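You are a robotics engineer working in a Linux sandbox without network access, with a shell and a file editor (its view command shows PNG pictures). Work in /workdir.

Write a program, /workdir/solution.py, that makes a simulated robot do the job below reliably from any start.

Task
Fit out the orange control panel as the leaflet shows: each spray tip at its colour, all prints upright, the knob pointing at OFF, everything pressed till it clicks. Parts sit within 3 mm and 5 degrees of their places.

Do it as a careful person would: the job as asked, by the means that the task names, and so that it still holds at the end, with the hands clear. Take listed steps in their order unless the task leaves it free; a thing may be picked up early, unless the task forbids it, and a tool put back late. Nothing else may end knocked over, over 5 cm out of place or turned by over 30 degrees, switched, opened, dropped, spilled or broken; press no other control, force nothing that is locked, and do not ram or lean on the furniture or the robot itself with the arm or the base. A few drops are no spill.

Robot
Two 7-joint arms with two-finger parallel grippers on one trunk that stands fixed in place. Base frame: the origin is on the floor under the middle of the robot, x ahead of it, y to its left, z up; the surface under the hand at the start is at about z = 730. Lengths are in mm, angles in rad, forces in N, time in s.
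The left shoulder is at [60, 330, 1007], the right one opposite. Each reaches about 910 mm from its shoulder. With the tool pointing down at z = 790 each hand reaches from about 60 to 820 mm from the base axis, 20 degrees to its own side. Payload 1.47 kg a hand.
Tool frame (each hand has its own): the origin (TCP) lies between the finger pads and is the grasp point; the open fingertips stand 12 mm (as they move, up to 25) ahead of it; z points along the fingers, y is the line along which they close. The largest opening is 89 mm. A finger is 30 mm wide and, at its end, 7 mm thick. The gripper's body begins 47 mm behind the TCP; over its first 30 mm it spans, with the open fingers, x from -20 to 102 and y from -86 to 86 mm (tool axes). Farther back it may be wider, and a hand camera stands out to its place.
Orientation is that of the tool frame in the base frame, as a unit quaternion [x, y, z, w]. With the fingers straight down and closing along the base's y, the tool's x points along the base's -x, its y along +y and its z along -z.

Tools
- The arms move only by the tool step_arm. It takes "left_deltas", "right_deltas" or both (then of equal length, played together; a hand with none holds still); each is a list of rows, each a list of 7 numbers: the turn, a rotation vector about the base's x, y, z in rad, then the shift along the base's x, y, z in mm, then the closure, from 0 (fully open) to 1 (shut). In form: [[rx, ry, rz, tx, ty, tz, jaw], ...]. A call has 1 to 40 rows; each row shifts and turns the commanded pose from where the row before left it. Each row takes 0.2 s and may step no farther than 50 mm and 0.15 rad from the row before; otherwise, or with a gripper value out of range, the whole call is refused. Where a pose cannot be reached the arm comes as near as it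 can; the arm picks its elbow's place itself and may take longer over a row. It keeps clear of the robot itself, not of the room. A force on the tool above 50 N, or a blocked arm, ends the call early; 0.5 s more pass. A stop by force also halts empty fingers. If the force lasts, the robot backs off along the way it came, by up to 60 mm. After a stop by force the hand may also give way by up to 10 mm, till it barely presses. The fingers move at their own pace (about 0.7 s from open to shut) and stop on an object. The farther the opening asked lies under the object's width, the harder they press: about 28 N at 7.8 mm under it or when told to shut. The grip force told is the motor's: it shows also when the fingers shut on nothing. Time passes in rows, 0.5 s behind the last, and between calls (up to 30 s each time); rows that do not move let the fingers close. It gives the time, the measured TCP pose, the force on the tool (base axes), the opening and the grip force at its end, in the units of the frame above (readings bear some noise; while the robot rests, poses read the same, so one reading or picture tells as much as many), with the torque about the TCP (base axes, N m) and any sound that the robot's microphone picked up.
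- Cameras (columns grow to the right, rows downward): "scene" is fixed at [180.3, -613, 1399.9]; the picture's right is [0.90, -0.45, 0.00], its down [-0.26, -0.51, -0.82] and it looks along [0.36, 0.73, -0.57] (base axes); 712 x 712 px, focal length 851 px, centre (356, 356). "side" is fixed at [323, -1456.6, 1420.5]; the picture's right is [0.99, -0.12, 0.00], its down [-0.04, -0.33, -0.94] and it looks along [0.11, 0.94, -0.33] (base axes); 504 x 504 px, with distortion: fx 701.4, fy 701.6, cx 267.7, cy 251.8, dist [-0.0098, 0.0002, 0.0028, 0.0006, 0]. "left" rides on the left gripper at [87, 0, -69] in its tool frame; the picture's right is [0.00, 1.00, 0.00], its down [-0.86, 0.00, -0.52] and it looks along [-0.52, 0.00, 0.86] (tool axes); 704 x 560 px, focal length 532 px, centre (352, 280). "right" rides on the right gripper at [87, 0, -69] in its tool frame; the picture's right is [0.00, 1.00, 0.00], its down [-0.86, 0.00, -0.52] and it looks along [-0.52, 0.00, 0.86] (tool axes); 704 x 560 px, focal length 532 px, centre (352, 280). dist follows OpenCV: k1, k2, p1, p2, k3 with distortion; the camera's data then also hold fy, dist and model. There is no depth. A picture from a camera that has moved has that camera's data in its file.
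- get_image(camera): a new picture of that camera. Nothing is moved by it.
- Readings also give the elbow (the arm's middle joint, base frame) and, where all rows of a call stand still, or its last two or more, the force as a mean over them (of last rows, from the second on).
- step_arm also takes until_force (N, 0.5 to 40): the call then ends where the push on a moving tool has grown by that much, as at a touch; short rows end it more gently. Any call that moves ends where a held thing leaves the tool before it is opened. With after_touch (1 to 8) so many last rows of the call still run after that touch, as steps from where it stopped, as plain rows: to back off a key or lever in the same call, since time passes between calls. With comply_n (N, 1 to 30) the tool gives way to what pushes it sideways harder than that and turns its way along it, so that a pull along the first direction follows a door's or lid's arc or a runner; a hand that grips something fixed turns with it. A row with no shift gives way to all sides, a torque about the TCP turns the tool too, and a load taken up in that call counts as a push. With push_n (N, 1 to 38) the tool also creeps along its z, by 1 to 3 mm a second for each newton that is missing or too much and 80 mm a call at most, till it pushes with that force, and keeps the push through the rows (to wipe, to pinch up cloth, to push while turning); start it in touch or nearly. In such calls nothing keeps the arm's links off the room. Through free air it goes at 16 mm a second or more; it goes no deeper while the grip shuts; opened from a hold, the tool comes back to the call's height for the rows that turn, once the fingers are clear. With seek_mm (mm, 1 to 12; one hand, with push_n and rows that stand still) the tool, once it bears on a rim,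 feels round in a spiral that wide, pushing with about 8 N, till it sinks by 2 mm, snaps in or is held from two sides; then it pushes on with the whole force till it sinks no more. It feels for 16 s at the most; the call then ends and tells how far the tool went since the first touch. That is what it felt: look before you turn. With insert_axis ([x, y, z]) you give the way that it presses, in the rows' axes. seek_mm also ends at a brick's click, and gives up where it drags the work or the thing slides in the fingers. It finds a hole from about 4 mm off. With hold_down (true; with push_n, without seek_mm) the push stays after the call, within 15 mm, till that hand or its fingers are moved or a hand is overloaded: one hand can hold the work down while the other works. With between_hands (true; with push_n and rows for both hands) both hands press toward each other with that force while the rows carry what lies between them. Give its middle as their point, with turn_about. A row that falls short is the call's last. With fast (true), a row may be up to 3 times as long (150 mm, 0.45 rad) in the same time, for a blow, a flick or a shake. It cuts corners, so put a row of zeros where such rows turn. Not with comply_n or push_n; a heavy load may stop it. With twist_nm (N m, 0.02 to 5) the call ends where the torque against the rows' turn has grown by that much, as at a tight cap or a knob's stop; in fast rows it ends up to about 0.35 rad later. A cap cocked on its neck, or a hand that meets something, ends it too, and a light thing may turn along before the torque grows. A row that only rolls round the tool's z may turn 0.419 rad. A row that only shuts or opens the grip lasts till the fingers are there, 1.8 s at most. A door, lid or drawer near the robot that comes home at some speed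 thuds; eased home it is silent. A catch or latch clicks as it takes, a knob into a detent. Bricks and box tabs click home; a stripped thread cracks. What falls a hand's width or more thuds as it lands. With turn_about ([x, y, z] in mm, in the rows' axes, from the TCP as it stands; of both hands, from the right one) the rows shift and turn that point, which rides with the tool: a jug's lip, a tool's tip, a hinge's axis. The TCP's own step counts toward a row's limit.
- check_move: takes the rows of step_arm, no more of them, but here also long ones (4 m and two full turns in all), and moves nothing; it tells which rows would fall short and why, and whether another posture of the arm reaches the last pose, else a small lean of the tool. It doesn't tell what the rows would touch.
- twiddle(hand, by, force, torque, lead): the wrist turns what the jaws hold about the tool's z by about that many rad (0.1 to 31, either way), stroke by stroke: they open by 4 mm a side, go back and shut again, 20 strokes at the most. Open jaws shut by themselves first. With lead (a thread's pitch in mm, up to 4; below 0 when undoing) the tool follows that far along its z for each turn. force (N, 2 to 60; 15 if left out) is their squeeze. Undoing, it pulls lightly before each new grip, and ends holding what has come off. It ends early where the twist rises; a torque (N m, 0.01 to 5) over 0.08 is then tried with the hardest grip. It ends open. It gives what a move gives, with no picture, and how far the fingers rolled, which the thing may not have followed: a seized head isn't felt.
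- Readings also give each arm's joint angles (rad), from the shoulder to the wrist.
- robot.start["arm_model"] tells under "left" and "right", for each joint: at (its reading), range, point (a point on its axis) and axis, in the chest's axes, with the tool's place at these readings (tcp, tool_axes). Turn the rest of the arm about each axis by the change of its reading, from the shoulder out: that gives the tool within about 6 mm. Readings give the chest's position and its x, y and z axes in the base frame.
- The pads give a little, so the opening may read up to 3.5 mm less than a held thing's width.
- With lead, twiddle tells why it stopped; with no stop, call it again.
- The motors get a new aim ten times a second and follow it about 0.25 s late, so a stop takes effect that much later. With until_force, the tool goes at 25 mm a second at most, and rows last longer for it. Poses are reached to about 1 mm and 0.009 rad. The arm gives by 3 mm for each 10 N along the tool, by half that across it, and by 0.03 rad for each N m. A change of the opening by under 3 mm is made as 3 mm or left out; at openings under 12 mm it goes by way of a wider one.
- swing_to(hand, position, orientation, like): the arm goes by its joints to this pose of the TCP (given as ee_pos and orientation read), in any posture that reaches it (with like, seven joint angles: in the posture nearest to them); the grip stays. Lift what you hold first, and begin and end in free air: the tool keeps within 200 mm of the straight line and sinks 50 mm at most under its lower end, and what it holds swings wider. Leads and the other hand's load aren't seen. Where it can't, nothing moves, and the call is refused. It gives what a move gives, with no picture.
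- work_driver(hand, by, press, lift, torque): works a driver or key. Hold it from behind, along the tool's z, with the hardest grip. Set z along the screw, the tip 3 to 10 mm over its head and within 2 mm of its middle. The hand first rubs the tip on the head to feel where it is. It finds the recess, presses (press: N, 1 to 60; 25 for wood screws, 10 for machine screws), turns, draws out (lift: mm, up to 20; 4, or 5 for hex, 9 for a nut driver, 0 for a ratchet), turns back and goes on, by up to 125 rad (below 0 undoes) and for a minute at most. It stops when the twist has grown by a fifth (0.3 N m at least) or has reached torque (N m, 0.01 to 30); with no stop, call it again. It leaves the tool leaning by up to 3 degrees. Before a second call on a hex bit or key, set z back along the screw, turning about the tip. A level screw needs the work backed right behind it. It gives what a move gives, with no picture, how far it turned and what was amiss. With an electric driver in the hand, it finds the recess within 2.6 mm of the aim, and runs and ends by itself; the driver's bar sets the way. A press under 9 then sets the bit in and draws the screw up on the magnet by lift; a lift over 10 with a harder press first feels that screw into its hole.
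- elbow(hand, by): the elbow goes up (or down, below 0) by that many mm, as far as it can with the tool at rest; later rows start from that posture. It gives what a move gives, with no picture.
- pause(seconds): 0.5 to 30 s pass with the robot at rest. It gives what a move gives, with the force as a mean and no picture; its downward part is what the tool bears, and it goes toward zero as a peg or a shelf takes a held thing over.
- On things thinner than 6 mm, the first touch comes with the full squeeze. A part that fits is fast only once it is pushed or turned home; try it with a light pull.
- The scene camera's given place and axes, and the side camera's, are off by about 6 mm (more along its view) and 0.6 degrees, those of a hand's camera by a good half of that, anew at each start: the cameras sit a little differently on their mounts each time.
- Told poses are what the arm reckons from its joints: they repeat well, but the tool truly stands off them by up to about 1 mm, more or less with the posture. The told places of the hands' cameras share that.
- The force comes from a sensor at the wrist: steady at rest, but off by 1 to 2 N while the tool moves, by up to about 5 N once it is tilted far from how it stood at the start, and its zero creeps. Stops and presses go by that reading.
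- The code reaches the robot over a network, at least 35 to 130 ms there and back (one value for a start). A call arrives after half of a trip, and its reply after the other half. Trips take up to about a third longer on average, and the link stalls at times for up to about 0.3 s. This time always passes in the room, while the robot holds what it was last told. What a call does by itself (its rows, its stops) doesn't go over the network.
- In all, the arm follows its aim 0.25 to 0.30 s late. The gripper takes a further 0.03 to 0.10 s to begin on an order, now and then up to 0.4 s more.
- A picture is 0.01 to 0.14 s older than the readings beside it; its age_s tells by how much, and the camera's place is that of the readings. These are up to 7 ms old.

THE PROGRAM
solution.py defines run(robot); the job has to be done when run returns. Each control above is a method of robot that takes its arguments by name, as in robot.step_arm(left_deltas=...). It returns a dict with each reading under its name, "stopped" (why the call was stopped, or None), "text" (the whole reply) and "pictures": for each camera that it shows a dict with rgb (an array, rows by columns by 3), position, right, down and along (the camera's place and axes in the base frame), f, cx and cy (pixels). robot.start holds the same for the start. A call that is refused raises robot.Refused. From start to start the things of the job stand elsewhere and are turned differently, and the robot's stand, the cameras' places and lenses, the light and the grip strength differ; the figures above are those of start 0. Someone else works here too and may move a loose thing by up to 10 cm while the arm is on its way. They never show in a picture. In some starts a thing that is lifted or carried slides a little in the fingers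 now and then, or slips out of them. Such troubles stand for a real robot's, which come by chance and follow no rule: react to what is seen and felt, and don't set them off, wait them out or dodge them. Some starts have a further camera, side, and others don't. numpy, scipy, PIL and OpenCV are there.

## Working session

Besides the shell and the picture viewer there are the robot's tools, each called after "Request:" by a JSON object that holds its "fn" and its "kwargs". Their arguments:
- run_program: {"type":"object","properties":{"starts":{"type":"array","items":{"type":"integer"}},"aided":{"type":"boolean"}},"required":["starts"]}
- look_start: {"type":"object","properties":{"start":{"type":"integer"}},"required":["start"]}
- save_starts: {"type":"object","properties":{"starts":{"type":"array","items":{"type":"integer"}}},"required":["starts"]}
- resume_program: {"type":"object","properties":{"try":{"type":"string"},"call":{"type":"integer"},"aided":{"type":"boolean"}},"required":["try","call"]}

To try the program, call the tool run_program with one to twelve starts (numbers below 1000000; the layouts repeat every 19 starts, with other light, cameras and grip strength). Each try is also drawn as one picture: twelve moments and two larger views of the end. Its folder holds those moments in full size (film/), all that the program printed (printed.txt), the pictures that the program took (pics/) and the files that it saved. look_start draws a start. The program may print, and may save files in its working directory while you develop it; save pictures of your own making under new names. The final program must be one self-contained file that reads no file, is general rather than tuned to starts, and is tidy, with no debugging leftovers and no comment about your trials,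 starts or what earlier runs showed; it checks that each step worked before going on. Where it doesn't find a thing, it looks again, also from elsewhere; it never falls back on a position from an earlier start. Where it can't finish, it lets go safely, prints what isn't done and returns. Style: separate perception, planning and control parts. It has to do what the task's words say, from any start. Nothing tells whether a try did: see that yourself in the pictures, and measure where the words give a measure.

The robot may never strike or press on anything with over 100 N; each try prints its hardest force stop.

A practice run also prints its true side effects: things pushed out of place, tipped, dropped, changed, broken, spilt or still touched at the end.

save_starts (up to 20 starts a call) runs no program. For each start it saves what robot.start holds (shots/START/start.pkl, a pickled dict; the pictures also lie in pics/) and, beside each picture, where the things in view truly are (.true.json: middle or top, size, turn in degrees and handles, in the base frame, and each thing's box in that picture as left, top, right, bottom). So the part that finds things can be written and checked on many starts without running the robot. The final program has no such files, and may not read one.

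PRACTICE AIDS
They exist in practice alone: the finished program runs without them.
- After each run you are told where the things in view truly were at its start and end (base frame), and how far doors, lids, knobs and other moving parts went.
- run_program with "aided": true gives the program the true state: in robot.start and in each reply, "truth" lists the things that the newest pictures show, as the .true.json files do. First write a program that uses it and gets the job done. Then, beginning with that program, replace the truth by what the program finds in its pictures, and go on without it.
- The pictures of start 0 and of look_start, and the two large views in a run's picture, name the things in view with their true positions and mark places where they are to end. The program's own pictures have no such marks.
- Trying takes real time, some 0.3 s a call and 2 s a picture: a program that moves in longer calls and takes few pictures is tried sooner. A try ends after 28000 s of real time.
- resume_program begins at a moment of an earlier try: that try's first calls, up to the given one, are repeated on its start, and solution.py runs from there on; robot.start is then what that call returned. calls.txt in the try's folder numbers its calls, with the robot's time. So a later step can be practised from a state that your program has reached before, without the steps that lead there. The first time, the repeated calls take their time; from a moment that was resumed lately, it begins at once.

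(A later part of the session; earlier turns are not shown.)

```bash
cd /workdir; grep -v -E "^[0-9]+ (fits| +[0-9]+|top|HEARD|hover)" runs/026_start0/notes.txt | sed -E "s/stock .*(\('[a-z ]+', [0-9.]+, \[[^]]*\]\)\] \[.*\])$/stock ... \1/" | cut -c1-150 | head -150
```

```text
41 slab 0.79 [616.4 114.4 769.7] -89.68
66 SETBACK Setback("the panel isn't where it was") 
106 slab 0.83 [620.2 115.6 763.7] -89.80
130 SETBACK Setback("the panel isn't where it was") 
170 slab 0.79 [620.1 115.8 763.3] -89.69
194 SETBACK Setback("the panel isn't where it was") 
234 slab 0.79 [621.0 115.4 763.6] -89.72
258 stock ... ('yellow tip', 0.38, [431.0, -127.0, 741.0])] []
258 == grommet [398.3 -16.3 737.6] up0 [('left', 0, (1.2))]
263 seen 0.72 [-0.8 0.0 -0.1|-0.1 -0.2 0.0]
266 seen 0.60 [-0.1 -0.2 -0.1|0.0 0.0 0.0]
271 grip 16.10 26 0.00 [-0.7 0.0 -0.1] [-0.2 -0.1 0.0|0.3 0.0 -0.0]
271 SETBACK Setback('the fingers missed the grommet') 
321 slab 0.87 [619.8 114.5 763.9] -89.83
338 stock ... ('grommet', 0.77, [340.0, -84.0, 738.0])] []
338 == grommet [340.1 -83.8 737.1] up0 [('left', 0, (1.2))]
342 seen 0.55 [-0.1 0.0 -0.0|0.0 -0.2 -0.0]
345 seen 0.33 [0.3 0.1 0.1|0.0 -0.2 -0.0]
353 grip 19.10 26 12.00 [-0.3 0.2 -0.1] [0.3 -0.4 0.4|-0.1 0.1 0.1]
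356 DROP lift [340.1 -83.3 866.9]
357 SETBACK Setback('the grommet slipped out of the fingers') 
406 slab 0.88 [619.4 114.1 763.9] -89.76
423 stock ... ('grommet', 0.72, [422.0, -67.0, 738.0])] []
423 == grommet [421.7 -66.9 737.7] up0 [('left', 0, (1.2))]
427 seen 0.75 [-0.6 0.5 -0.1|0.4 -0.1 0.0]
430 seen 0.69 [0.2 0.4 -0.1|-0.1 0.1 -0.0]
437 grip 19.60 26 10.70 [-0.5 0.0 -0.1] [-0.2 0.2 -0.1|-0.2 0.2 0.0]
442 in hand 0.60 [-0.0 -0.2 0.2|-0.0 0.0 -0.1] 19.60
442 panel 0.81 [0.9 0.9 -0.1|-0.0 -0.1 0.0]
445 in hand 0.64 [-0.2 -0.1 0.1|0.1 -0.2 0.0] 19.60
445 panel 0.73 [-0.3 0.1 -0.0|-0.0 0.0 0.0]
448 in hand 0.68 [0.3 0.0 -0.4|-0.0 0.0 -0.0] 25.50
448 panel 0.66 [-0.2 0.1 0.2|0.0 -0.0 0.0]
458 touch [-0.1 -0.0 2.1|-0.2 -0.2 0.1] [-0.4 -0.1 1.7] False
465 panel 0.76 [-0.5 3.4 -0.1|0.0 -0.1 0.3]
472 == grommet [401.9 150.2 737.5] up0 [('left', 0, (1.3))]
476 seen 0.70 [-0.5 0.7 -0.0|0.1 -0.0 -0.0]
479 seen 0.55 [-0.3 -0.2 0.0|-0.0 -0.0 0.0]
488 grip 19.60 26 10.40 [-0.5 -0.1 -0.3] [-0.3 -0.4 -0.4|0.1 -0.4 0.2]
493 in hand 0.60 [0.2 -0.3 -0.7|0.1 0.0 0.3] 19.60
493 panel 0.78 [0.4 0.1 0.0|-0.0 0.0 -0.2]
496 in hand 0.63 [-0.2 -0.0 0.2|0.0 -0.2 0.2] 19.60
496 panel 0.58 [0.1 0.1 0.2|-0.0 -0.0 0.1]
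499 in hand 0.57 [0.0 -0.0 -0.0|0.0 0.1 0.2] 19.60
499 panel 0.55 [-0.0 -0.1 0.5|0.0 0.0 -0.1]
509 touch [-0.1 0.5 1.6|-0.0 -0.0 0.2] [-0.4 -0.4 0.3] True
516 panel 0.75 [0.1 0.1 -0.6|-0.0 -0.1 0.1]
526 == grommet [402.0 285.9 737.4] up0 [('left', 0, (1.4))]
530 seen 0.68 [-0.2 0.0 -0.0|-0.1 -0.2 -0.0]
533 seen 0.64 [-0.3 -0.1 -0.1|-0.1 0.1 -0.0]
538 grip 19.60 26 11.50 [-1.7 0.1 2.5] [-0.1 -0.1 0.4|0.0 -0.2 -0.1]
543 in hand 0.59 [-0.3 -0.1 -0.5|-1.3 0.3 -0.3] 19.60
543 panel 0.74 [1.3 0.6 0.1|0.0 -0.0 -0.2]
546 in hand 0.58 [-0.2 -0.0 0.1|-0.0 -0.2 -0.2] 19.60
546 panel 0.59 [-0.2 -0.4 0.3|-0.0 -0.0 0.0]
549 in hand 0.56 [-0.2 0.1 0.2|-0.6 0.3 -0.2] 19.60
549 panel 0.56 [-0.1 -0.3 0.1|0.0 -0.0 -0.0]
559 touch [-0.2 -0.0 1.4|0.0 -0.1 0.1] [-0.5 -0.3 0.4] False
566 panel 0.74 [0.3 0.3 -0.2|0.0 -0.0 -0.1]
572 == grommet [328.6 311.5 737.3] up0 [('left', -12, (1.6))]
576 seen 0.71 [0.6 0.4 -0.1|0.0 -0.0 -0.0]
579 seen 0.78 [0.2 0.1 0.1|0.1 -0.0 -0.0]
587 grip 19.60 26 10.90 [-0.7 0.2 0.1] [0.2 -0.4 0.1|-0.0 -0.2 0.1]
590 DROP lift [327.1 309.6 851.5]
591 SETBACK Setback('the grommet slipped out of the fingers') 
638 slab 0.81 [622.3 118.1 764.2] -89.91
655 stock ... ('grommet', 0.51, [473.0, 445.0, 737.0])] []
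655 == grommet [723.0 89.6 736.8] up0 [('left', 12, (1.6))]
659 seen 0.59 [-0.4 -0.3 0.1|0.0 0.2 -0.0]
662 seen 0.50 [-0.4 0.1 0.1|0.1 0.0 -0.0]
669 grip 19.10 26 11.80 [-0.6 -0.1 2.3] [0.4 -0.3 1.1|0.1 0.2 0.0]
674 in hand 0.54 [-0.1 -0.2 0.0|0.0 -0.1 -0.1] 19.10
674 panel 0.69 [-0.5 0.6 0.2|-0.0 -0.1 0.0]
677 in hand 0.55 [0.4 -0.0 -0.3|-0.1 0.1 -0.0] 19.10
677 panel 0.61 [-0.1 -0.0 0.3|0.0 -0.1 0.1]
680 in hand 0.57 [0.2 0.0 -0.3|0.0 -0.0 -0.0] 25.50
680 panel 0.58 [0.2 0.2 -0.2|0.0 -0.0 -0.0]
690 touch [0.2 -1.2 5.3|0.2 0.1 0.4] [-0.9 0.2 0.0] True
691 push [1.4 -1.4 5.4|-0.1 -0.2 0.3] [-2.6 0.7 5.4]
692 seek [1.4 3.3 1.2|0.1 0.0 1.0] [-0.6 -0.3 7.8]
699 panel 0.74 [2.2 3.5 -0.3|-0.1 -0.1 -0.4]
706 == grommet [472.8 445.1 736.9] up0 [('left', -24, (2.1))]
710 seen 0.56 [-0.1 -2.8 -0.1|-0.4 -0.0 -0.0]
713 seen 0.57 [-0.5 3.9 1.2|-179.4 9.2 -0.2]
714 == grommet [472.2 446.1 738.0] up180 [('left', -125, (3.8)), ('right', 55, (2.7)), ('left', 0, (1.2))]
719 seen 0.60 [-0.1 -0.6 -0.0|0.1 0.0 0.0]
722 seen 0.62 [-0.3 -0.2 0.1|0.1 -0.1 -0.0]
729 grip 19.60 26 10.70 [-0.9 -0.1 -0.7] [0.3 0.2 0.2|-0.3 -0.2 -0.1]
732 DROP lift [474.2 434.4 843.1]
733 SETBACK Setback('the grommet slipped out of the fingers') 
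780 slab 0.79 [625.1 120.6 764.0] -90.17
797 stock ... ('grommet', 0.44, [471.0, 459.0, 737.0])] []
797 == grommet [471.2 459.4 736.8] up0 [('left', 48, (2.3))]
801 seen 0.65 [-0.4 0.7 0.0|-0.0 -0.0 -0.0]
804 seen 0.59 [-0.1 -1.1 0.0|0.2 0.2 0.0]
812 grip 19.60 26 10.20 [-0.9 0.0 -0.6] [-0.9 0.0 0.6|-0.2 -0.1 -0.1]
817 in hand 0.44 [0.4 -0.2 0.6|0.1 1.5 -0.1] 19.60
817 panel 0.74 [-0.3 1.1 0.0|0.0 0.0 -0.0]
820 in hand 0.39 [0.1 0.1 0.0|0.1 0.8 -0.1] 19.60
820 panel 0.74 [0.1 0.3 0.1|0.0 0.0 -0.1]
823 in hand 0.41 [0.3 -0.0 0.4|-0.0 0.7 -0.0] 24.80
823 panel 0.78 [-0.3 -0.2 0.2|-0.0 -0.0 0.1]
833 touch [-0.0 -0.8 7.7|0.4 -0.0 0.2] [0.3 -0.1 0.2] True
834 seek [0.1 -5.8 6.9|0.1 -0.6 -0.5] [0.0 -0.2 7.8]
835 seek [-0.1 -10.4 6.7|-0.1 -0.6 -0.6] [0.3 -0.1 8.0]
836 seek [-0.9 -14.8 6.8|-0.0 -0.5 -0.7] [0.3 -0.2 8.0]
837 seek [-0.5 -18.4 6.6|-0.3 -0.5 -0.6] [0.4 -0.0 8.1]
840 in hand 0.42 [0.6 0.1 0.6|-0.0 1.4 -0.0] 24.80
840 panel 0.72 [13.9 -20.7 0.1|0.0 0.0 0.7]
843 in hand 0.33 [-0.0 -0.0 0.0|0.0 -0.1 -0.0] 24.80
843 panel 0.77 [0.1 -0.1 0.0|0.0 0.0 0.0]
850 touch [0.2 -0.7 6.8|0.0 -0.1 -0.2] [0.4 -0.3 0.4] True
851 seek [1.7 -4.2 6.4|0.1 -1.1 0.6] [0.1 -0.1 7.9]
852 seek [1.9 -7.7 6.4|-0.6 -1.0 -0.5] [0.4 -0.1 8.0]
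853 seek [1.4 -12.6 6.6|0.0 -0.9 -0.7] [0.2 -0.1 8.0]
854 SETBACK Setback("the grommet didn't go in") 
858 in hand 0.41 [0.2 0.1 0.2|-0.0 0.2 -0.0] 24.40
860 down [0.5 0.1 0.6|0.1 -0.2 -0.4] True
912 slab 0.75 [650.6 84.0 764.0] -88.20
929 stock ... ('yellow tip', 0.44, [430.0, -126.0, 742.0])] []
929 == grommet [395.5 70.1 737.0] up0 [('left', 12, (1.4))]
933 seen 0.70 [3.0 1.9 0.0|-0.1 0.1 0.0]
936 seen 0.39 [-0.2 0.3 -0.1|-0.0 0.0 0.0]
942 grip 19.10 26 12.50 [-0.2 -0.1 -0.2] [-0.1 -0.0 -0.1|0.2 -0.1 -0.2]
947 in hand 0.30 [0.5 -0.4 0.3|-0.0 1.3 0.1] 19.10
947 panel 0.71 [-0.6 0.6 0.4|0.0 -0.1 -0.1]
950 in hand 0.35 [-0.1 -0.3 0.1|0.0 0.6 -0.0] 19.10
950 panel 0.73 [0.3 -0.2 0.2|-0.0 -0.0 -0.1]
953 in hand 0.29 [0.1 0.1 0.2|0.0 0.7 -0.0] 25.50
953 panel 0.76 [0.0 -0.1 -0.0|0.0 -0.0 -0.0]
963 touch [0.5 0.7 7.0|0.2 0.1 -0.1] [-0.3 0.0 0.5] True
964 seek [0.8 -2.8 6.4|0.2 -0.3 -0.0] [-0.5 0.3 7.7]
965 seek [1.7 -5.4 6.4|0.2 -0.3 -0.5] [-0.3 0.5 7.9]
966 seek [2.6 -8.3 6.4|0.1 -0.5 -0.4] [-0.1 0.7 7.9]
969 in hand 0.33 [-0.3 0.4 0.2|0.1 0.3 0.0] 25.50
969 panel 0.35 [11.8 -6.5 0.1|0.0 0.0 -1.4]
972 in hand 0.32 [-0.1 0.1 0.1|0.0 -0.1 -0.0] 25.50
972 panel 0.49 [-0.1 -0.4 0.0|-0.0 -0.0 -0.1]
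981 touch [0.4 -0.5 6.0|0.1 0.3 -0.0] [0.0 0.1 0.6] True
982 push [0.7 -0.5 6.0|0.0 0.2 -0.0] [-1.6 0.9 4.7]
983 seek [0.7 -4.1 5.7|-0.2 -0.1 -0.3] [-0.4 0.6 7.8]
984 seek [1.1 -7.5 5.8|0.0 0.0 -0.5] [-0.2 0.8 7.9]
985 SETBACK Setback("the grommet didn't go in") 
989 in hand 0.35 [-0.2 0.1 0.2|-0.0 -0.2 0.0] 25.50
991 down [0.3 -0.1 -0.7|-0.0 0.1 -0.0] True
1042 slab 0.75 [681.4 76.7 763.9] -89.71
1053 stock ... ('yellow tip', 0.44, [430.0, -126.0, 742.0])] []
1053 == grommet [395.3 69.9 737.0] up0 [('right', 12, (1.4))]
1058 seen 0.39 [-1.2 -0.2 -0.0|-0.0 0.0 0.0]
1061 seen 0.33 [1.1 0.6 -0.0|0.0 -0.0 -0.0]
```

```bash
cd /workdir; grep -E "fits" runs/026_start0/notes.txt runs/026_start3/notes.txt runs/024_start2[5-9]/notes.txt | cut -c1-150;  grep -v -E "^[0-9]+ (fits| +[0-9]+|top|HEARD|hover|slab|panel)" runs/026_start5/notes.txt | sed -E "s/stock .*(\('[a-z ]+', [0-9.]+, \[[^]]*\]\)\] \[.*\])$/stock ... \1/" | grep -E "==|SETBACK|DROP|stock|seen|STOP|down|grip" | cut -c1-140 | sed -n 1,400p | awk '{ if ($2=="seen") printf " | s%s",$3; else if ($2=="grip") printf " | g%s/%s",$3,$4; else if ($2=="down") printf " | d%s",$5;  else printf "\n%s",$0}'
```

```text
runs/026_start0/notes.txt:58 fits [(0.87, 1182), (0.89, 929), (0.88, 945), (0.83, 1111), (0.87, 1132)]
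runs/026_start0/notes.txt:58 fits [(0.87, 1182), (0.89, 929), (0.88, 945), (0.83, 1111), (0.87, 1132)]
runs/026_start0/notes.txt:66 fits [(0.41, 1194), (0.87, 950)]
runs/026_start0/notes.txt:122 fits [(0.87, 1170), (0.88, 927), (0.88, 946), (0.83, 1116), (0.86, 1140)]
runs/026_start0/notes.txt:122 fits [(0.87, 1170), (0.88, 927), (0.88, 946), (0.83, 1116), (0.86, 1140)]
runs/026_start0/notes.txt:130 fits [(0.37, 1202), (0.87, 948)]
runs/026_start0/notes.txt:186 fits [(0.87, 1171), (0.89, 926), (0.88, 948), (0.83, 1116), (0.86, 1145)]
runs/026_start0/notes.txt:186 fits [(0.87, 1171), (0.89, 926), (0.88, 948), (0.83, 1116), (0.86, 1145)]
runs/026_start0/notes.txt:194 fits [(0.38, 1202), (0.87, 949)]
runs/026_start0/notes.txt:250 fits [(0.87, 1172), (0.89, 928), (0.89, 947), (0.83, 1120), (0.86, 1145)]
runs/026_start0/notes.txt:250 fits [(0.87, 1172), (0.89, 928), (0.88, 947), (0.83, 1120), (0.86, 1145)]
runs/026_start0/notes.txt:258 fits [(0.84, 1186), (0.87, 950)]
runs/026_start0/notes.txt:258 fits [(0.84, 1186), (0.87, 950)]
runs/026_start3/notes.txt:58 fits [(0.87, 1185), (0.89, 930), (0.87, 945), (0.85, 1134), (0.85, 1158)]
runs/026_start3/notes.txt:58 fits [(0.87, 1185), (0.89, 930), (0.87, 945), (0.85, 1134), (0.86, 1158)]
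runs/026_start3/notes.txt:66 fits [(0.87, 1183), (0.89, 933)]
runs/026_start3/notes.txt:66 fits [(0.87, 1183), (0.89, 933)]
runs/024_start25/notes.txt:57 fits [(0.88, 1179), (0.89, 931), (0.88, 949), (0.85, 1139), (0.85, 1121)]
runs/024_start25/notes.txt:57 fits [(0.88, 1179), (0.89, 931), (0.88, 949), (0.85, 1139), (0.85, 1121)]
runs/024_start25/notes.txt:65 fits [(0.86, 1182), (0.88, 937)]
runs/024_start25/notes.txt:65 fits [(0.86, 1182), (0.88, 937)]
runs/024_start26/notes.txt:58 fits [(0.85, 1200), (0.9, 930), (0.88, 952), (0.84, 1123), (0.85, 1160)]
runs/024_start26/notes.txt:58 fits [(0.85, 1200), (0.9, 930), (0.88, 952), (0.84, 1123), (0.86, 1160)]
runs/024_start26/notes.txt:66 fits [(0.84, 1207), (0.88, 954)]
runs/024_start26/notes.txt:66 fits [(0.84, 1207), (0.88, 954)]
runs/024_start27/notes.txt:57 fits [(0.87, 1183), (0.89, 932), (0.87, 938), (0.86, 1120), (0.54, 1050)]
runs/024_start27/notes.txt:57 fits [(0.87, 1183), (0.89, 932), (0.87, 937), (0.86, 1120), (0.86, 1031)]
runs/024_start27/notes.txt:65 fits [(0.84, 1208), (0.88, 1029)]
runs/024_start27/notes.txt:65 fits [(0.84, 1208), (0.88, 1029)]
runs/024_start28/notes.txt:58 fits [(0.87, 1170), (0.89, 931), (0.88, 954), (0.83, 1120), (0.87, 1100)]
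runs/024_start28/notes.txt:58 fits [(0.87, 1170), (0.89, 931), (0.88, 954), (0.83, 1120), (0.87, 1100)]
runs/024_start28/notes.txt:66 fits [(0.87, 1207), (0.82, 1161)]
runs/024_start28/notes.txt:66 fits [(0.87, 1207), (0.82, 1161)]
runs/024_start29/notes.txt:58 fits [(0.86, 1197), (0.88, 935), (0.87, 983), (0.85, 1131), (0.78, 1193)]
runs/024_start29/notes.txt:58 fits [(0.86, 1197), (0.88, 935), (0.87, 983), (0.85, 1131), (0.86, 1191)]
runs/024_start29/notes.txt:66 fits [(0.85, 1191), (0.88, 928)]
runs/024_start29/notes.txt:66 fits [(0.85, 1191), (0.88, 928)]

56 stock ... ('white tip', 0.41, [589.0, -50.0, 741.0])] []
56 == grommet [478.1 130.1 736.8] up0 [('left', 12, (1.4))] | s0.69 | s0.58 | g19.50/26
72 DROP over [767.1 218.9 902.4]
73 SETBACK Setback('the grommet slipped out of the fingers') 
130 stock ... ('grommet', 0.55, [736.0, 294.0, 738.0])] []
130 == grommet [736.4 293.5 737.5] up0 [('left', 12, (1.4))] | s0.58 | s0.55 | g19.50/26
185 == grommet [747.2 336.6 737.5] up0 [('left', 12, (1.4))] | s0.66 | s0.67 | g19.90/26
200 DROP over [771.7 167.4 903.0]
201 SETBACK Setback('the grommet slipped out of the fingers') 
255 stock ... ('grommet', 0.32, [769.0, 169.0, 769.0])] []
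255 == grommet [768.7 169.1 768.9] up19 [('left', 24, (1.7))] | s0.41 | s0.40 | g25.40/26
270 SETBACK Setback('the grommet slipped out of the fingers') 
324 stock ... ('grommet', 0.3, [773.0, 168.0, 767.0])] []
324 == grommet [773.4 168.3 766.6] up1 [('left', 12, (1.5))] | s0.39 | s0.40 | g25.70/26
375 STOPPED stopped in row 3 (left hand): the force on the tool passed its limit at 50 N (the readings are from after the stop); the command
376 == grommet [486.8 374.7 737.4] up0 [('left', 12, (1.6))] | s0.68 | s0.65 | g19.50/26
391 DROP over [776.5 115.4 902.7]
392 SETBACK Setback('the grommet slipped out of the fingers') 
446 stock ... ('grommet', 0.28, [774.0, 116.0, 767.0])] []
446 == grommet [774.0 116.1 766.4] up1 [('left', 24, (1.6))] | s0.38 | s0.29 | g26.10/26
493 == grommet [644.2 391.9 737.0] up0 [('left', 24, (1.6))] | s0.62 | s0.46 | g19.50/26
509 DROP lift [644.3 390.9 874.0]
510 SETBACK Setback('the grommet slipped out of the fingers') 
565 stock ... ('grommet', 0.64, [647.0, 390.0, 737.0])] []
565 == grommet [783.0 383.8 737.5] up0 [('left', 24, (1.7))] | s0.57 | s0.59 | g19.50/26
613 == grommet [647.2 390.1 737.0] up0 [('left', 24, (1.7))] | s0.63 | s0.57 | g19.50/26
633 DROP lift [647.1 389.4 868.8]
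634 SETBACK Setback('the grommet slipped out of the fingers') 
690 stock ... ('grommet', 0.71, [654.0, 309.0, 738.0])] []
690 == grommet [654.0 309.5 737.4] up0 [('left', 24, (1.7))] | s0.61 | s0.45 | g19.50/26
733 == meter [578.9 28.7 745.5] up1 [('left', 0, (1.2))] | s0.61 | s0.67 | g26.10/26.20
752 DROP lift [579.1 29.7 867.9]
753 SETBACK Setback('the meter slipped out of the fingers') 
810 stock ... ('meter', 0.65, [578.0, 29.0, 743.0])] []
810 == meter [578.2 28.7 746.6] up0 [('left', 0, (1.2))] | s0.67 | s0.67 | g26.10/26.20
845 STOPPED stopped in row 3 (left hand): it sank and bears again, or is held from two sides; the commanded pose is now the measured one
859 == gauge [616.8 399.5 744.8] up0 [('left', 12, (1.5))] | s0.77
864 == gauge [616.3 399.1 744.8] up0 [('left', 12, (1.5))] | s0.77 | s0.34 | g49.10/50
881 DROP lift [618.9 396.9 858.2]
882 SETBACK Setback('the gauge slipped out of the fingers') 
1002 stock ... ('gauge', 0.2, [748.0, 359.0, 755.0])] []
1002 == gauge [748.7 357.6 755.0] up90 [('left', -90, (1.4)), ('right', -33, (1.7)), ('left', 0, (1.2))] | s0.68
1008 == gauge [746.1 366.5 741.9] up179 [('left', 180, (1.6)), ('left', 145, (2.0)), ('left', -33, (1.8)), ('left', 0, (1.2))] | s0.55 | s0.40 | g49.90/50 | d-0.2|-0.1
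1037 == gauge [425.7 54.2 741.5] up180 [('left', 145, (2.0)), ('left', -33, (1.8)), ('left', 0, (1.2))] | s0.43 | s0.46 | g49.10/50 | d-3.6|0.2
1062 == gauge [425.0 55.1 755.0] up90 [('left', -33, (1.8)), ('left', 0, (1.2))] | s0.73
1068 == gauge [429.1 62.5 752.7] up74 [('left', 48, (1.5)), ('left', 0, (1.2))] | s0.42 | s0.33 | g49.90/50 | d0.7|-0.2
1096 == gauge [425.0 54.6 745.5] up0 [('left', 0, (1.2))] | s0.73 | s0.72 | g49.90/50
1137 == rocker [471.3 -29.9 747.0] up0 [('left', 12, (1.3))] | s0.70
1142 == rocker [471.8 -29.0 746.9] up0 [('left', 12, (1.3))] | s0.52 | s0.46 | g32.00/31.70
1162 DROP lift [468.5 -30.1 873.5]
1163 SETBACK Setback('the rocker slipped out of the fingers') 
1220 stock ... ('rocker', 0.49, [622.0, 60.0, 742.0])] []
1220 == rocker [619.6 61.4 742.1] up80 [('left', -35, (1.9)), ('left', 12, (1.3))] | s0.63 | s0.61 | g32.00/31.70 | d0.2|-0.2
1247 == rocker [425.1 55.0 746.5] up0 [('left', 12, (1.3))] | s0.48 | s0.40 | g32.40/31.70
1292 STOPPED stopped in row 3 (left hand): the held thing left the tool; the commanded pose is now the measured one
1293 == indicator [434.1 330.3 741.3] up90 [('left', -35, (2.1)), ('left', 0, (1.2))] | s0.55 | s0.66 | g21.80/22
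1313 DROP lift [430.7 311.1 856.9]
1314 SETBACK Setback('the indicator slipped out of the fingers') 
1369 stock ... ('indicator', 0.51, [440.0, 321.0, 741.0])] []
1369 == indicator [440.7 322.6 740.7] up90 [('left', 55, (2.1)), ('left', 0, (1.2))] | s0.50 | s0.43 | g21.80/22 | d1.1|-0.2
1391 == indicator [426.3 54.4 741.8] up0 [('left', 0, (1.2))] | s0.60 | s0.74 | g21.80/22
1434 == knob [587.5 218.5 730.3] up0 [('left', 12, (1.2))] | s0.68 | s0.67 | g31.60/31.40
1469 STOPPED stopped in row 3 (left hand): it sank and bears again, or is held from two sides; the commanded pose is now the measured one
1483 == red tip [679.2 -85.6 751.7] up0 [('left', 12, (1.2))] | s0.67 | s0.60 | g21.40/21.90
1498 DROP over [769.9 223.1 915.7]
1499 SETBACK Setback('the red tip slipped out of the fingers') 
1620 stock ... ('red tip', 0.23, [801.0, 226.0, 778.0])] []
1620 == black tip [635.2 -85.3 751.7] up0 [('left', 24, (1.4))] | s0.59 | s0.54 | g21.40/21.90
1639 DROP lift [629.8 -82.0 878.2]
1640 SETBACK Setback('the black tip slipped out of the fingers') 
1761 stock ... ('red tip', 0.18, [799.0, 212.0, 777.0])] []
1761 == yellow tip [379.9 -82.8 740.9] up90 [('left', 55, (2.5))] | s0.62 | s0.67 | g21.80/21.90
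1780 DROP lift [395.5 -87.3 842.5]
1781 SETBACK Setback('the yellow tip slipped out of the fingers') 
1903 stock ... ('red tip', 0.21, [800.0, 219.0, 776.0])] []
1903 == yellow tip [425.4 -93.8 741.8] up90 [('left', -35, (2.3))] | s0.58 | s0.64 | g21.40/21.90
1956 == white tip [588.7 -50.1 744.0] up103 [('left', -45, (2.9))] | s0.58
1964 == white tip [588.8 -49.0 740.6] up94 [('left', -35, (2.8))] | s0.55 | s0.58 | g21.80/21.90
1984 DROP lift [587.1 -29.5 847.0]
1985 SETBACK Setback('the white tip slipped out of the fingers') 
2107 stock ... ('red tip', 0.23, [799.0, 219.0, 777.0])] []
2107 == white tip [583.5 0.2 741.4] up90 [('right', 55, (2.3))] | s0.41 | s0.50 | g21.80/21.90
2149 STOPPED stopped in row 3 (right hand): it sank and bears again, or is held from two sides; the commanded pose is now the measured one
2168 == green tip [772.7 -112.9 740.7] up90 [('right', 'E0_33', (1.8)), ('left', -35, (2.2))] | s0.52 | s0.67 | g32.80/33.00
2188 DROP lift [767.0 -114.5 871.4]
2189 SETBACK Setback('the green tip slipped out of the fingers') 
2242 stock ... ('green tip', 0.4, [735.0, -47.0, 746.0])] []
2242 == red tip [799.0 219.3 777.2] up112 [('left', -90, (1.6)), ('left', -35, (2.2))] | s0.30
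2247 == red tip [787.5 224.2 777.2] up112 [('left', 'E90_22', (2.1)), ('left', -35, (2.2))] | s0.32 | s0.30
2255 == black tip [599.4 -197.2 745.6] up167 [('right', 160, (1.4)), ('left', -125, (2.7)), ('left', -35, (2.2))] | s0.34 | s0.28
2264 == black tip [603.2 -188.5 745.6] up167 [('right', 145, (2.7)), ('right', -35, (2.2))] | s0.42
2269 == black tip [596.0 -186.4 745.6] up167 [('right', 145, (3.0)), ('right', -35, (2.2))] | s0.45
2274 == black tip [602.7 -195.5 743.7] up180 [('left', -125, (3.1)), ('left', -35, (2.2))] | s0.28 | s0.26
2283 == black tip [598.5 -193.3 745.4] up169 [('right', 145, (3.1)), ('right', -35, (2.2))] | s0.38
2289 == black tip [598.1 -187.4 745.3] up169 [('right', 145, (3.5)), ('right', -35, (2.2))] | s0.35
2295 == black tip [591.7 -204.2 743.7] up180 [('left', -125, (3.1)), ('left', -35, (2.2))] | s0.38
2301 == black tip [591.1 -197.2 746.1] up168 [('left', -110, (2.1)), ('left', -35, (2.2))] | s0.28
2306 == black tip [592.4 -198.9 746.1] up168 [('right', 145, (3.0)), ('right', -35, (2.2))] | s0.28
2312 == black tip [589.2 -204.9 746.1] up168 [('left', -125, (3.5)), ('left', -35, (2.2))] | s0.33
2318 == black tip [594.7 -191.6 746.1] up168 [('right', 145, (2.7)), ('right', -35, (2.2))] | s0.35
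2324 == black tip [594.7 -186.4 746.1] up168 [('right', 145, (3.0)), ('right', -35, (2.2))] | s0.44
2329 == black tip [603.0 -197.8 744.3] up180 [('left', -125, (3.0)), ('left', -35, (2.2))] | s0.29 | s0.28
2338 == black tip [591.8 -193.0 746.6] up168 [('right', -110, (2.1)), ('right', -35, (2.2))] | s0.36
2344 == black tip [595.8 -191.8 746.6] up168 [('right', 145, (2.7)), ('right', -35, (2.2))] | s0.41
2350 == black tip [597.1 -186.0 746.6] up168 [('right', 145, (3.1)), ('right', -35, (2.2))] | s0.32
2356 == black tip [595.9 -205.4 746.6] up168 [('right', 145, (3.0)), ('right', -35, (2.2))] | s0.36
2361 == black tip [604.0 -199.3 746.6] up168 [('right', 145, (2.9)), ('right', -35, (2.2))] | s0.33
2366 == black tip [586.4 -190.7 746.6] up168 [('right', 145, (2.7)), ('right', -35, (2.2))] | s0.42
2371 == black tip [597.7 -186.9 746.6] up168 [('right', 145, (2.8)), ('right', -35, (2.2))] | s0.29
2377 == black tip [587.3 -204.8 746.6] up168 [('left', -110, (1.9)), ('left', -35, (2.2))] | s0.33
2383 == black tip [594.4 -191.7 746.6] up167 [('left', -125, (2.6)), ('left', -35, (2.2))] | s0.39 | s0.34
2392 == black tip [580.6 -194.5 740.6] up90 [('left', -35, (2.3))] | s0.26
2398 == black tip [594.6 -191.5 746.7] up0 [('left', 24, (1.4))] | s0.30 | s0.27 | g25.40/21.90
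2461 STOPPED stopped in row 3 (left hand): it sank and bears again, or is held from two sides; the commanded pose is now the measured one
2473 SETBACK Setback("the black tip doesn't sit in its seat") 
2592 stock ... ('red tip', 0.16, [810.0, 210.0, 741.0])] []
2592 == black tip [595.4 -262.2 747.3] up166 [('right', 145, (2.8)), ('right', -35, (2.2))] | s0.37
2597 == black tip [599.8 -272.7 747.3] up166 [('right', -110, (1.8)), ('right', -35, (2.2))] | s0.41
2605 == black tip [591.1 -264.8 747.3] up166 [('left', -110, (1.7)), ('left', -35, (2.2))] | s0.36
2611 == black tip [599.0 -266.3 745.7] up177 [('left', -125, (2.9)), ('left', -35, (2.2))] | s0.38 | s0.34 | g17.90/21.90
2631 SETBACK Setback('the fingers missed the black tip') 
2751 stock ... ('red tip', 0.2, [813.0, 206.0, 780.0])] []
2751 == red tip [813.0 205.9 780.0] up119 [('left', -90, (1.6)), ('left', -35, (2.2))] | s0.32
2757 == red tip [801.1 208.7 780.0] up120 [('left', 'E90_22', (2.2)), ('left', -35, (2.3))] | s0.30 | s0.29
2765 == black tip [598.8 -267.3 745.7] up177 [('left', -125, (2.9)), ('left', -35, (2.2))] | s0.40 | s0.38 | g17.90/21.90
2785 SETBACK Setback('the fingers missed the black tip') 
2905 stock ... ('red tip', 0.2, [813.0, 208.0, 742.0])] []
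2905 == black tip [597.8 -268.2 745.7] up177 [('right', 145, (2.9)), ('right', -35, (2.2))] | s0.28 | s0.25 | g17.90/21.90
2925 SETBACK Setback('the fingers missed the black tip') 
3047 stock ... ('red tip', 0.18, [814.0, 211.0, 740.0])] []
3047 == black tip [596.6 -265.7 745.8] up177 [('right', 145, (2.7)), ('right', -35, (2.2))] | s0.26 | s0.19
3054 SETBACK Setback("the black tip isn't where it was") 
```

```bash
cd /workdir && wc -l src/*.py dev/*.py && cat build.sh && cat src/80_job.py
```

```text
    98 src/10_geometry.py
   295 src/20_things.py
   197 src/30_views.py
    25 src/32_calib.py
    34 src/33_mosaic.py
   201 src/34_search.py
    83 src/35_prints.py
   110 src/36_close.py
   107 src/38_bench.py
   109 src/40_kinematics.py
   161 src/45_room.py
   338 src/47_grasps.py
   194 src/60_control.py
   102 src/70_scout.py
   342 src/80_job.py
    36 dev/base.py
    40 dev/collect.py
    23 dev/drops.py
     5 dev/edit.py
     1 dev/exp.py
    61 dev/fitdim.py
    51 dev/kin0.py
    97 dev/lib.py
    57 dev/notes.py
    12 dev/t16.py
    24 dev/tools.py
  2803 total
cd /workdir; cat src/*.py dev/notes.py "$@" > solution.py; python3 -m py_compile solution.py


class Fitter:
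    """Takes, carries, inserts and presses parts, and checks each of these."""

    def __init__(self, hands, bench):
        self.hands, self.bench = hands, bench
        self.last_hold = None

    def planner(self, but=None):
        return PartPlanner({name: hand.planner for name, hand in self.hands.items()}, self.bench, but)

    def go_over(self, hold):
        hand, self.last_hold = self.hands[hold.hand], hold
        hand.take_over()
        hand.swing(moved(hold.tool, PartPlanner.LIFT * UP), hold.posture)
        return hand

    def aim_at(self, hand, part, hold, planned):
        """Look at the part again: the tool's pose for the hold now, or None if that needs a new plan."""
        view = hand.look()
        seen = sight_closely(part, view)
        note('seen', seen.score, twist_between(part.pose, seen.pose))
        if seen.score < 0.23:
            self.bench.loose.remove(part)
            self.bench.false_leads.append(part)
            raise Setback(f"the {part.kind.name} isn't where it was")
        part.pose = seen.pose
        sight_neighbours(self.bench, part, view)
        tool = part.pose @ inverse(planned) @ hold.tool
        if gap_xy(planned, part.pose) > 10 or np.linalg.norm(turn_between(planned, part.pose)) > 0.15:
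            return None
        return tool if np.isfinite(self.planner(part).room_for(tool[None], hold.opening)[0]) else None

    def take(self, part, hold):
        """Pick the part up; False if it lies otherwise than was planned for."""
        kind, grasp, planned = part.kind, hold.grasp, part.pose
        self.hands[hold.hand].set_opening(max(hold.opening + 15, 60))
        hand = self.go_over(hold)
        tool = self.aim_at(hand, part, hold, planned)
        if tool is not None:
            hand.lower_to(moved(tool, 40 * UP))
            tool = self.aim_at(hand, part, hold, planned)
        if tool is None:
            hand.line(moved(hold.tool, PartPlanner.LIFT * UP))
            return False
        hand.set_opening(hold.opening)
        hand.lower_to(moved(tool, 25 * UP))
        hand.settle(moved(tool, 25 * UP))
        hand.lower_to(moved(hand.aim, -25 * UP))
        hand.settle(tool, 0.6, 3)
        hand.set_opening(grasp.width - 10)
        hand.rest()
        note('grip', hand.opening, grasp.width, hand.squeeze, hand.force, twist_between(tool, hand.pose))
        if not hand.has_grip or abs(hand.opening - grasp.width) > (15 if grasp.is_rough or kind.is_soft else 3.5):
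            raise Setback(f"the fingers missed the {kind.name}")
        held = inverse(turn(z=hold.spin * kind.has_print) @ grasp.pose)
        held[[0, 2], 3] = (inverse(hand.pose) @ part.pose)[[0, 2], 3]
        if not hand.pull_free(20):
            raise Setback(f"the {kind.name} is stuck")
        self.bench.loose.remove(part)
        hand.load = Load(kind, held, hand.pose[2, :3].copy())
        hand.rise(PartPlanner.LIFT - 20)
        return True

    def shove(self, part, transfer):
        """Slide the part over the table with the shut fingers."""
        self.hands[transfer.take.hand].set_opening(0)
        hand, way = self.go_over(transfer.take), transfer.leave.tool[:3, 3] - transfer.take.tool[:3, 3]
        planned = part.pose
        tool = self.aim_at(hand, part, transfer.take, planned)
        if tool is not None:
            hand.lower_to(tool)
            hand.line(moved(tool, way), pace=4.0, until_force=5)
            note('shoved', twist_between(tool, hand.pose), hand.force)
            part.pose = moved(transfer.pose, (hand.pose[:3, 3] - transfer.leave.tool[:3, 3]) * (1, 1, 0))
            hand.line(moved(hand.aim, -5 * unit(way)))
            hand.rise(PartPlanner.LIFT)

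    def look_at_load(self, hand):
        view, load = hand.look(), hand.load
        pose, support = sight_in_hand(load, view)
        note('in hand', support, twist_between(load.pose, pose), hand.opening)
        load.pose = pose
        return view

    def put_down(self, hold, pose):
        """Set the held part on the table at the pose."""
        hand = self.go_over(hold)
        kind, tool = hand.load.kind, hold.tool
        if not hold.grasp.is_rough:
            self.look_at_load(hand)
            exact = spun_like(pose, tool @ hand.load.pose) @ inverse(hand.load.pose)
            if np.linalg.norm(turn_between(tool, exact)) < 0.3:
                tool = exact
        pose = spun_like(pose, tool @ hand.load.pose)
        hand.lower_to(moved(tool, 14 * UP))
        hand.feel_down(18, 2.5)
        note('down', twist_between(tool, hand.pose), hand.stopped is not None)
        hand.let_go(hold.opening)
        self.bench.loose.insert(0, Sighting(kind, moved(pose, (hand.pose[:3, 3] - tool[:3, 3]) * (1, 1, 0)), 1.0))
        hand.rise(PartPlanner.LIFT)

    def set_aside(self, hand):
        """Put down a part that can't go where it was meant to."""
        grasp = Grasp(inverse(hand.load.pose), hand.opening)
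        if way := self.planner().way_down(hand.name, hand.load.kind, grasp):
            self.put_down(*way)
        else:
            hand.leave_below()

    def track_panel(self, view, held=()):
        panel, support = find_panel(self.bench, view, held)
        note('panel', support, twist_between(self.bench.panel, panel))
        if support < 0.35:
            raise Setback("the panel isn't where it was")
        self.bench.panel = panel

    def aim_for_seat(self, hand, seat, hold):
        """Look at the held part and the panel: the tool's pose with the part home."""
        kind, view = seat.kind, self.look_at_load(hand)
        self.track_panel(view, [(kind.shape, hand.pose @ hand.load.pose)])
        goal = self.bench.panel @ seat.local
        home = (goal if kind.has_print else spun_like(goal, hold.tool @ hand.load.pose)) @ inverse(hand.load.pose)
        room = self.planner().room_for(moved(home, (0.6 * kind.entry + 1) * UP)[None], hand.opening)[0]
        if np.isinf(room) or np.linalg.norm(turn_between(hold.tool, home)) > 0.35:
            raise Setback(f"the {kind.name} lies badly in the fingers")
        return home

    @staticmethod
    def work_in(hand, home):
        """Ease the held part into its hole, feeling round for it where it catches; False if it doesn't go."""
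        kind, stalls = hand.load.kind, 0
        hand.feel_down(kind.entry + 1.5, 3)
        note('touch', twist_between(home, hand.pose), hand.force, hand.stopped is not None)
        while (left := hand.pose[2, 3] - home[2, 3]) > kind.well_in + 0.7:
            if stalls > 2:
                return False
            if stalls or left > kind.entry - 1:
                hand.push(10, seek_mm=3)
            else:
                hand.push(7, comply_n=1)
            note('seek' if stalls or left > kind.entry - 1 else 'push', twist_between(home, hand.pose), hand.force)
            stalls += hand.pose[2, 3] - home[2, 3] > left - 0.7
        hand.ease_off()
        return True

    def insert(self, seat, hold):
        """Bring the held part into its seat, as far as it slides."""
        seat.tried = True
        hand, entry = self.go_over(hold), seat.kind.entry
        for heights in ((25, 4, 1.5), (4, 1.5)):
            for height in heights:
                home = self.aim_for_seat(hand, seat, hold)
                hand.lower_to(moved(home, (entry + height) * UP))
            hand.settle(moved(home, (entry + 1.5) * UP), 0.25, 8)
            note('hover', twist_between(home, hand.pose))
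            if self.work_in(hand, home):
                hand.let_go(hold.opening)
                seat.filled = True
                hand.rise(PartPlanner.LIFT - 10)
                return
            hand.rise(home[2, 3] + entry + 20 - hand.pose[2, 3])
        raise Setback(f"the {seat.kind.name} didn't go in")

    def nearest_hold(self, holds, purpose):
        def cost(hold):
            hand = self.hands[hold.hand]
            return hold.cost + hold.grasp.cost + 0.1 * np.abs(hold.posture - hand.joints).max() + 0.1 * hand.is_parked

        if not holds:
            raise Setback(f"no hand has room to {purpose}")
        return min(holds, key=cost)

    def check_print(self, seat, view):
        """A part whose print isn't upright counts as loose again, so that it is taken out and put in anew."""
        seen = sight_seated(self.bench, seat, view)
        note('seated', seen.score, twist_between(self.bench.panel @ seat.local, seen.pose))
        if seen.score > 0.3 and abs(turn_between(self.bench.panel, seen.pose)[2]) > 0.06:
            seat.filled = False
            self.bench.loose.insert(0, seen)
            raise Setback(f"the {seat.kind.name} isn't upright")

    def press(self, seat):
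        """Press on the part until it clicks."""
        kind, planned = seat.kind, self.bench.panel
        holds = self.planner(seat).holds(kind, planned @ seat.local, presses_of(kind), tilt_cost=0.8)
        hold = self.nearest_hold(holds, f"press the {kind.name}")
        self.hands[hold.hand].set_opening(hold.opening)
        hand = self.go_over(hold)
        view = hand.look()
        self.track_panel(view)
        if kind.has_print:
            self.check_print(seat, view)
        home = self.bench.panel @ inverse(planned) @ hold.tool

        def proud():
            return hand.pose[2, 3] - home[2, 3]

        hand.lower_to(moved(home, (kind.entry + 8) * UP))
        hand.settle(moved(home, (kind.entry + 8) * UP))
        hand.feel_down(kind.entry + 12, 3)
        note('top', twist_between(home, hand.pose), hand.force)
        for _ in range(3):
            hand.push(7)
            note('   7', twist_between(home, hand.pose), hand.force)
            if proud() < kind.well_in + 0.5:
                break
        seat.filled = -4 < proud() < kind.well_in + 2
        if not seat.filled:
            raise Setback(f"the {kind.name} doesn't sit in its seat")
        for force in (17, 21, 25, 30, 36):
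            hand.push(force, lean=0.27)
            note('  ', force, twist_between(home, hand.pose), hand.force)
            if hand.heard and proud() < 2:
                break
        seat.filled = seat.home = proud() < 2.5
        hand.rise(PartPlanner.LIFT + 15)
        if not seat.home:
            raise Setback(f"the {kind.name} doesn't go home")

    def withdraw(self, hand):
        """Bring a hand up from wherever a setback left it, and put down what it still holds."""
        if self.last_hold:
            self.bench.bad_holds.append(self.last_hold.tool)
            self.last_hold = None
        if hand.has_grip and not hand.load:
            hand.set_opening(hand.opening + 10)
        hand.get_clear()
        if hand.load:
            self.set_aside(hand)


# =============================================================================
# The job
# =============================================================================


class Job:
    MOST_SETBACKS = 8
    MOST_MOVES = 200

    def __init__(self, robot):
        self.bench = Bench(Room())
        self.hands = {name: Hand(robot, name, self.bench.room) for name in ("left", "right")}
        for hand, other in itertools.permutations(self.hands.values()):
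            hand.other = other
            hand.planner.parked_arm = other.planner.outline(other.planner.rest_posture)
        self.scout = Scout(self.hands, self.bench)
        self.fitter = Fitter(self.hands, self.bench)

    def next_move(self, seats):
        """The easiest way to bring a part to one of the seats: (seat, part, transfers), or None."""
        moves = []
        for seat in seats:
            kind, goal = seat.kind, self.bench.panel @ seat.local
            if not any(move[0].kind is kind for move in moves):
                at_seat = self.fitter.planner().holds(kind, moved(goal, kind.well_in * UP), tilt_cost=0.8)
                for part in [part for part in self.bench.loose if part.kind is kind]:
                    most = min((cost_of(move[2]) for move in moves), default=np.inf)
                    if route := self.fitter.planner(part).route(kind, part.pose, at_seat, goal, most):
                        moves.append((seat, part, route))
        return moves[-1] if moves else None

    def free_a_part(self, seats):
        """Slide one of the seats' parts out of a place where it can't be taken."""
        for part in [part for part in self.bench.loose if any(seat.kind is part.kind for seat in seats)]:
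            if transfer := self.fitter.planner(part).shove(part):
                note('== shove', part.kind.name, part.pose[:3, 3], transfer.pose[:3, 3], transfer.take.hand, pitch_of(transfer.take.grasp))
                self.fitter.shove(part, transfer)
                return
        raise Setback(f"no part can be brought to {seats[0]}")

    def advance(self, seats):
        """One move toward filling the seats of a step."""
        if started := [seat for seat in seats if seat.filled]:
            self.fitter.press(started[0])
        elif move := self.next_move(seats):
            self.bring(*move)
        else:
            self.free_a_part(seats)

    def bring(self, seat, part, route):
        """The first transfer of the part's route to the seat."""
        note('==', seat.kind.name, part.pose[:3, 3], 'up%.0f'%np.degrees(np.arccos(part.pose[2,2].clip(-1,1))), [(t.take.hand, pitch_of(t.take.grasp), round(t.cost, 1)) for t in route])
        if not self.fitter.take(part, route[0].take):
            return
        if len(route) > 1:
            self.fitter.put_down(route[0].leave, route[0].pose)
        else:
            self.fitter.insert(seat, route[0].leave)

    def open_seats(self):
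        """What is left of the first step that isn't done."""
        return next(filter(None, ([seat for seat in step if not seat.home] for step in self.bench.steps)), [])

    def recover(self):
        hand = min(self.hands.values(), key=lambda hand: hand.is_parked)
        self.fitter.withdraw(hand)
        if self.bench.clutter:
            self.scout.look_again(hand)

    def work(self):
        """Go on until the job is done, or until setbacks keep one seat from being filled."""
        setbacks, troubled = Counter(), False
        for _ in range(self.MOST_MOVES):
            progress = sum(seat.home for seat in self.bench.seats)
            try:
                if troubled:
                    self.recover()
                    troubled = False
                elif not self.bench.clutter:
                    self.hands["right"].park()
                    self.hands["left"].raise_elbow()
                    self.scout.survey()
                elif self.open_seats():
                    self.advance(self.open_seats())
                else:
                    return
            except TROUBLES as trouble:
                print(f"Setback: {trouble}.")
                note('SETBACK', repr(trouble), '' if isinstance(trouble, Setback) else __import__('traceback').format_exc())
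                setbacks[progress] += 1
                troubled = True
                if setbacks[progress] > self.MOST_SETBACKS:
                    return

    def finish(self):
        for hand in sorted(self.hands.values(), key=lambda hand: hand.is_parked):
            for action in (self.fitter.withdraw, Hand.leave_below, Hand.park):
                try:
                    action(hand)
                except TROUBLES as trouble:
                    print(f"While withdrawing: {trouble}.")
        undone = [str(seat) for seat in self.bench.seats if not seat.home] if self.bench.steps else ["everything"]
        print("Not done: " + "; ".join(undone) + "." if undone else "The panel is fitted out.")


def run(robot):
    job = Job(robot)
    job.work()
    job.finish()
```

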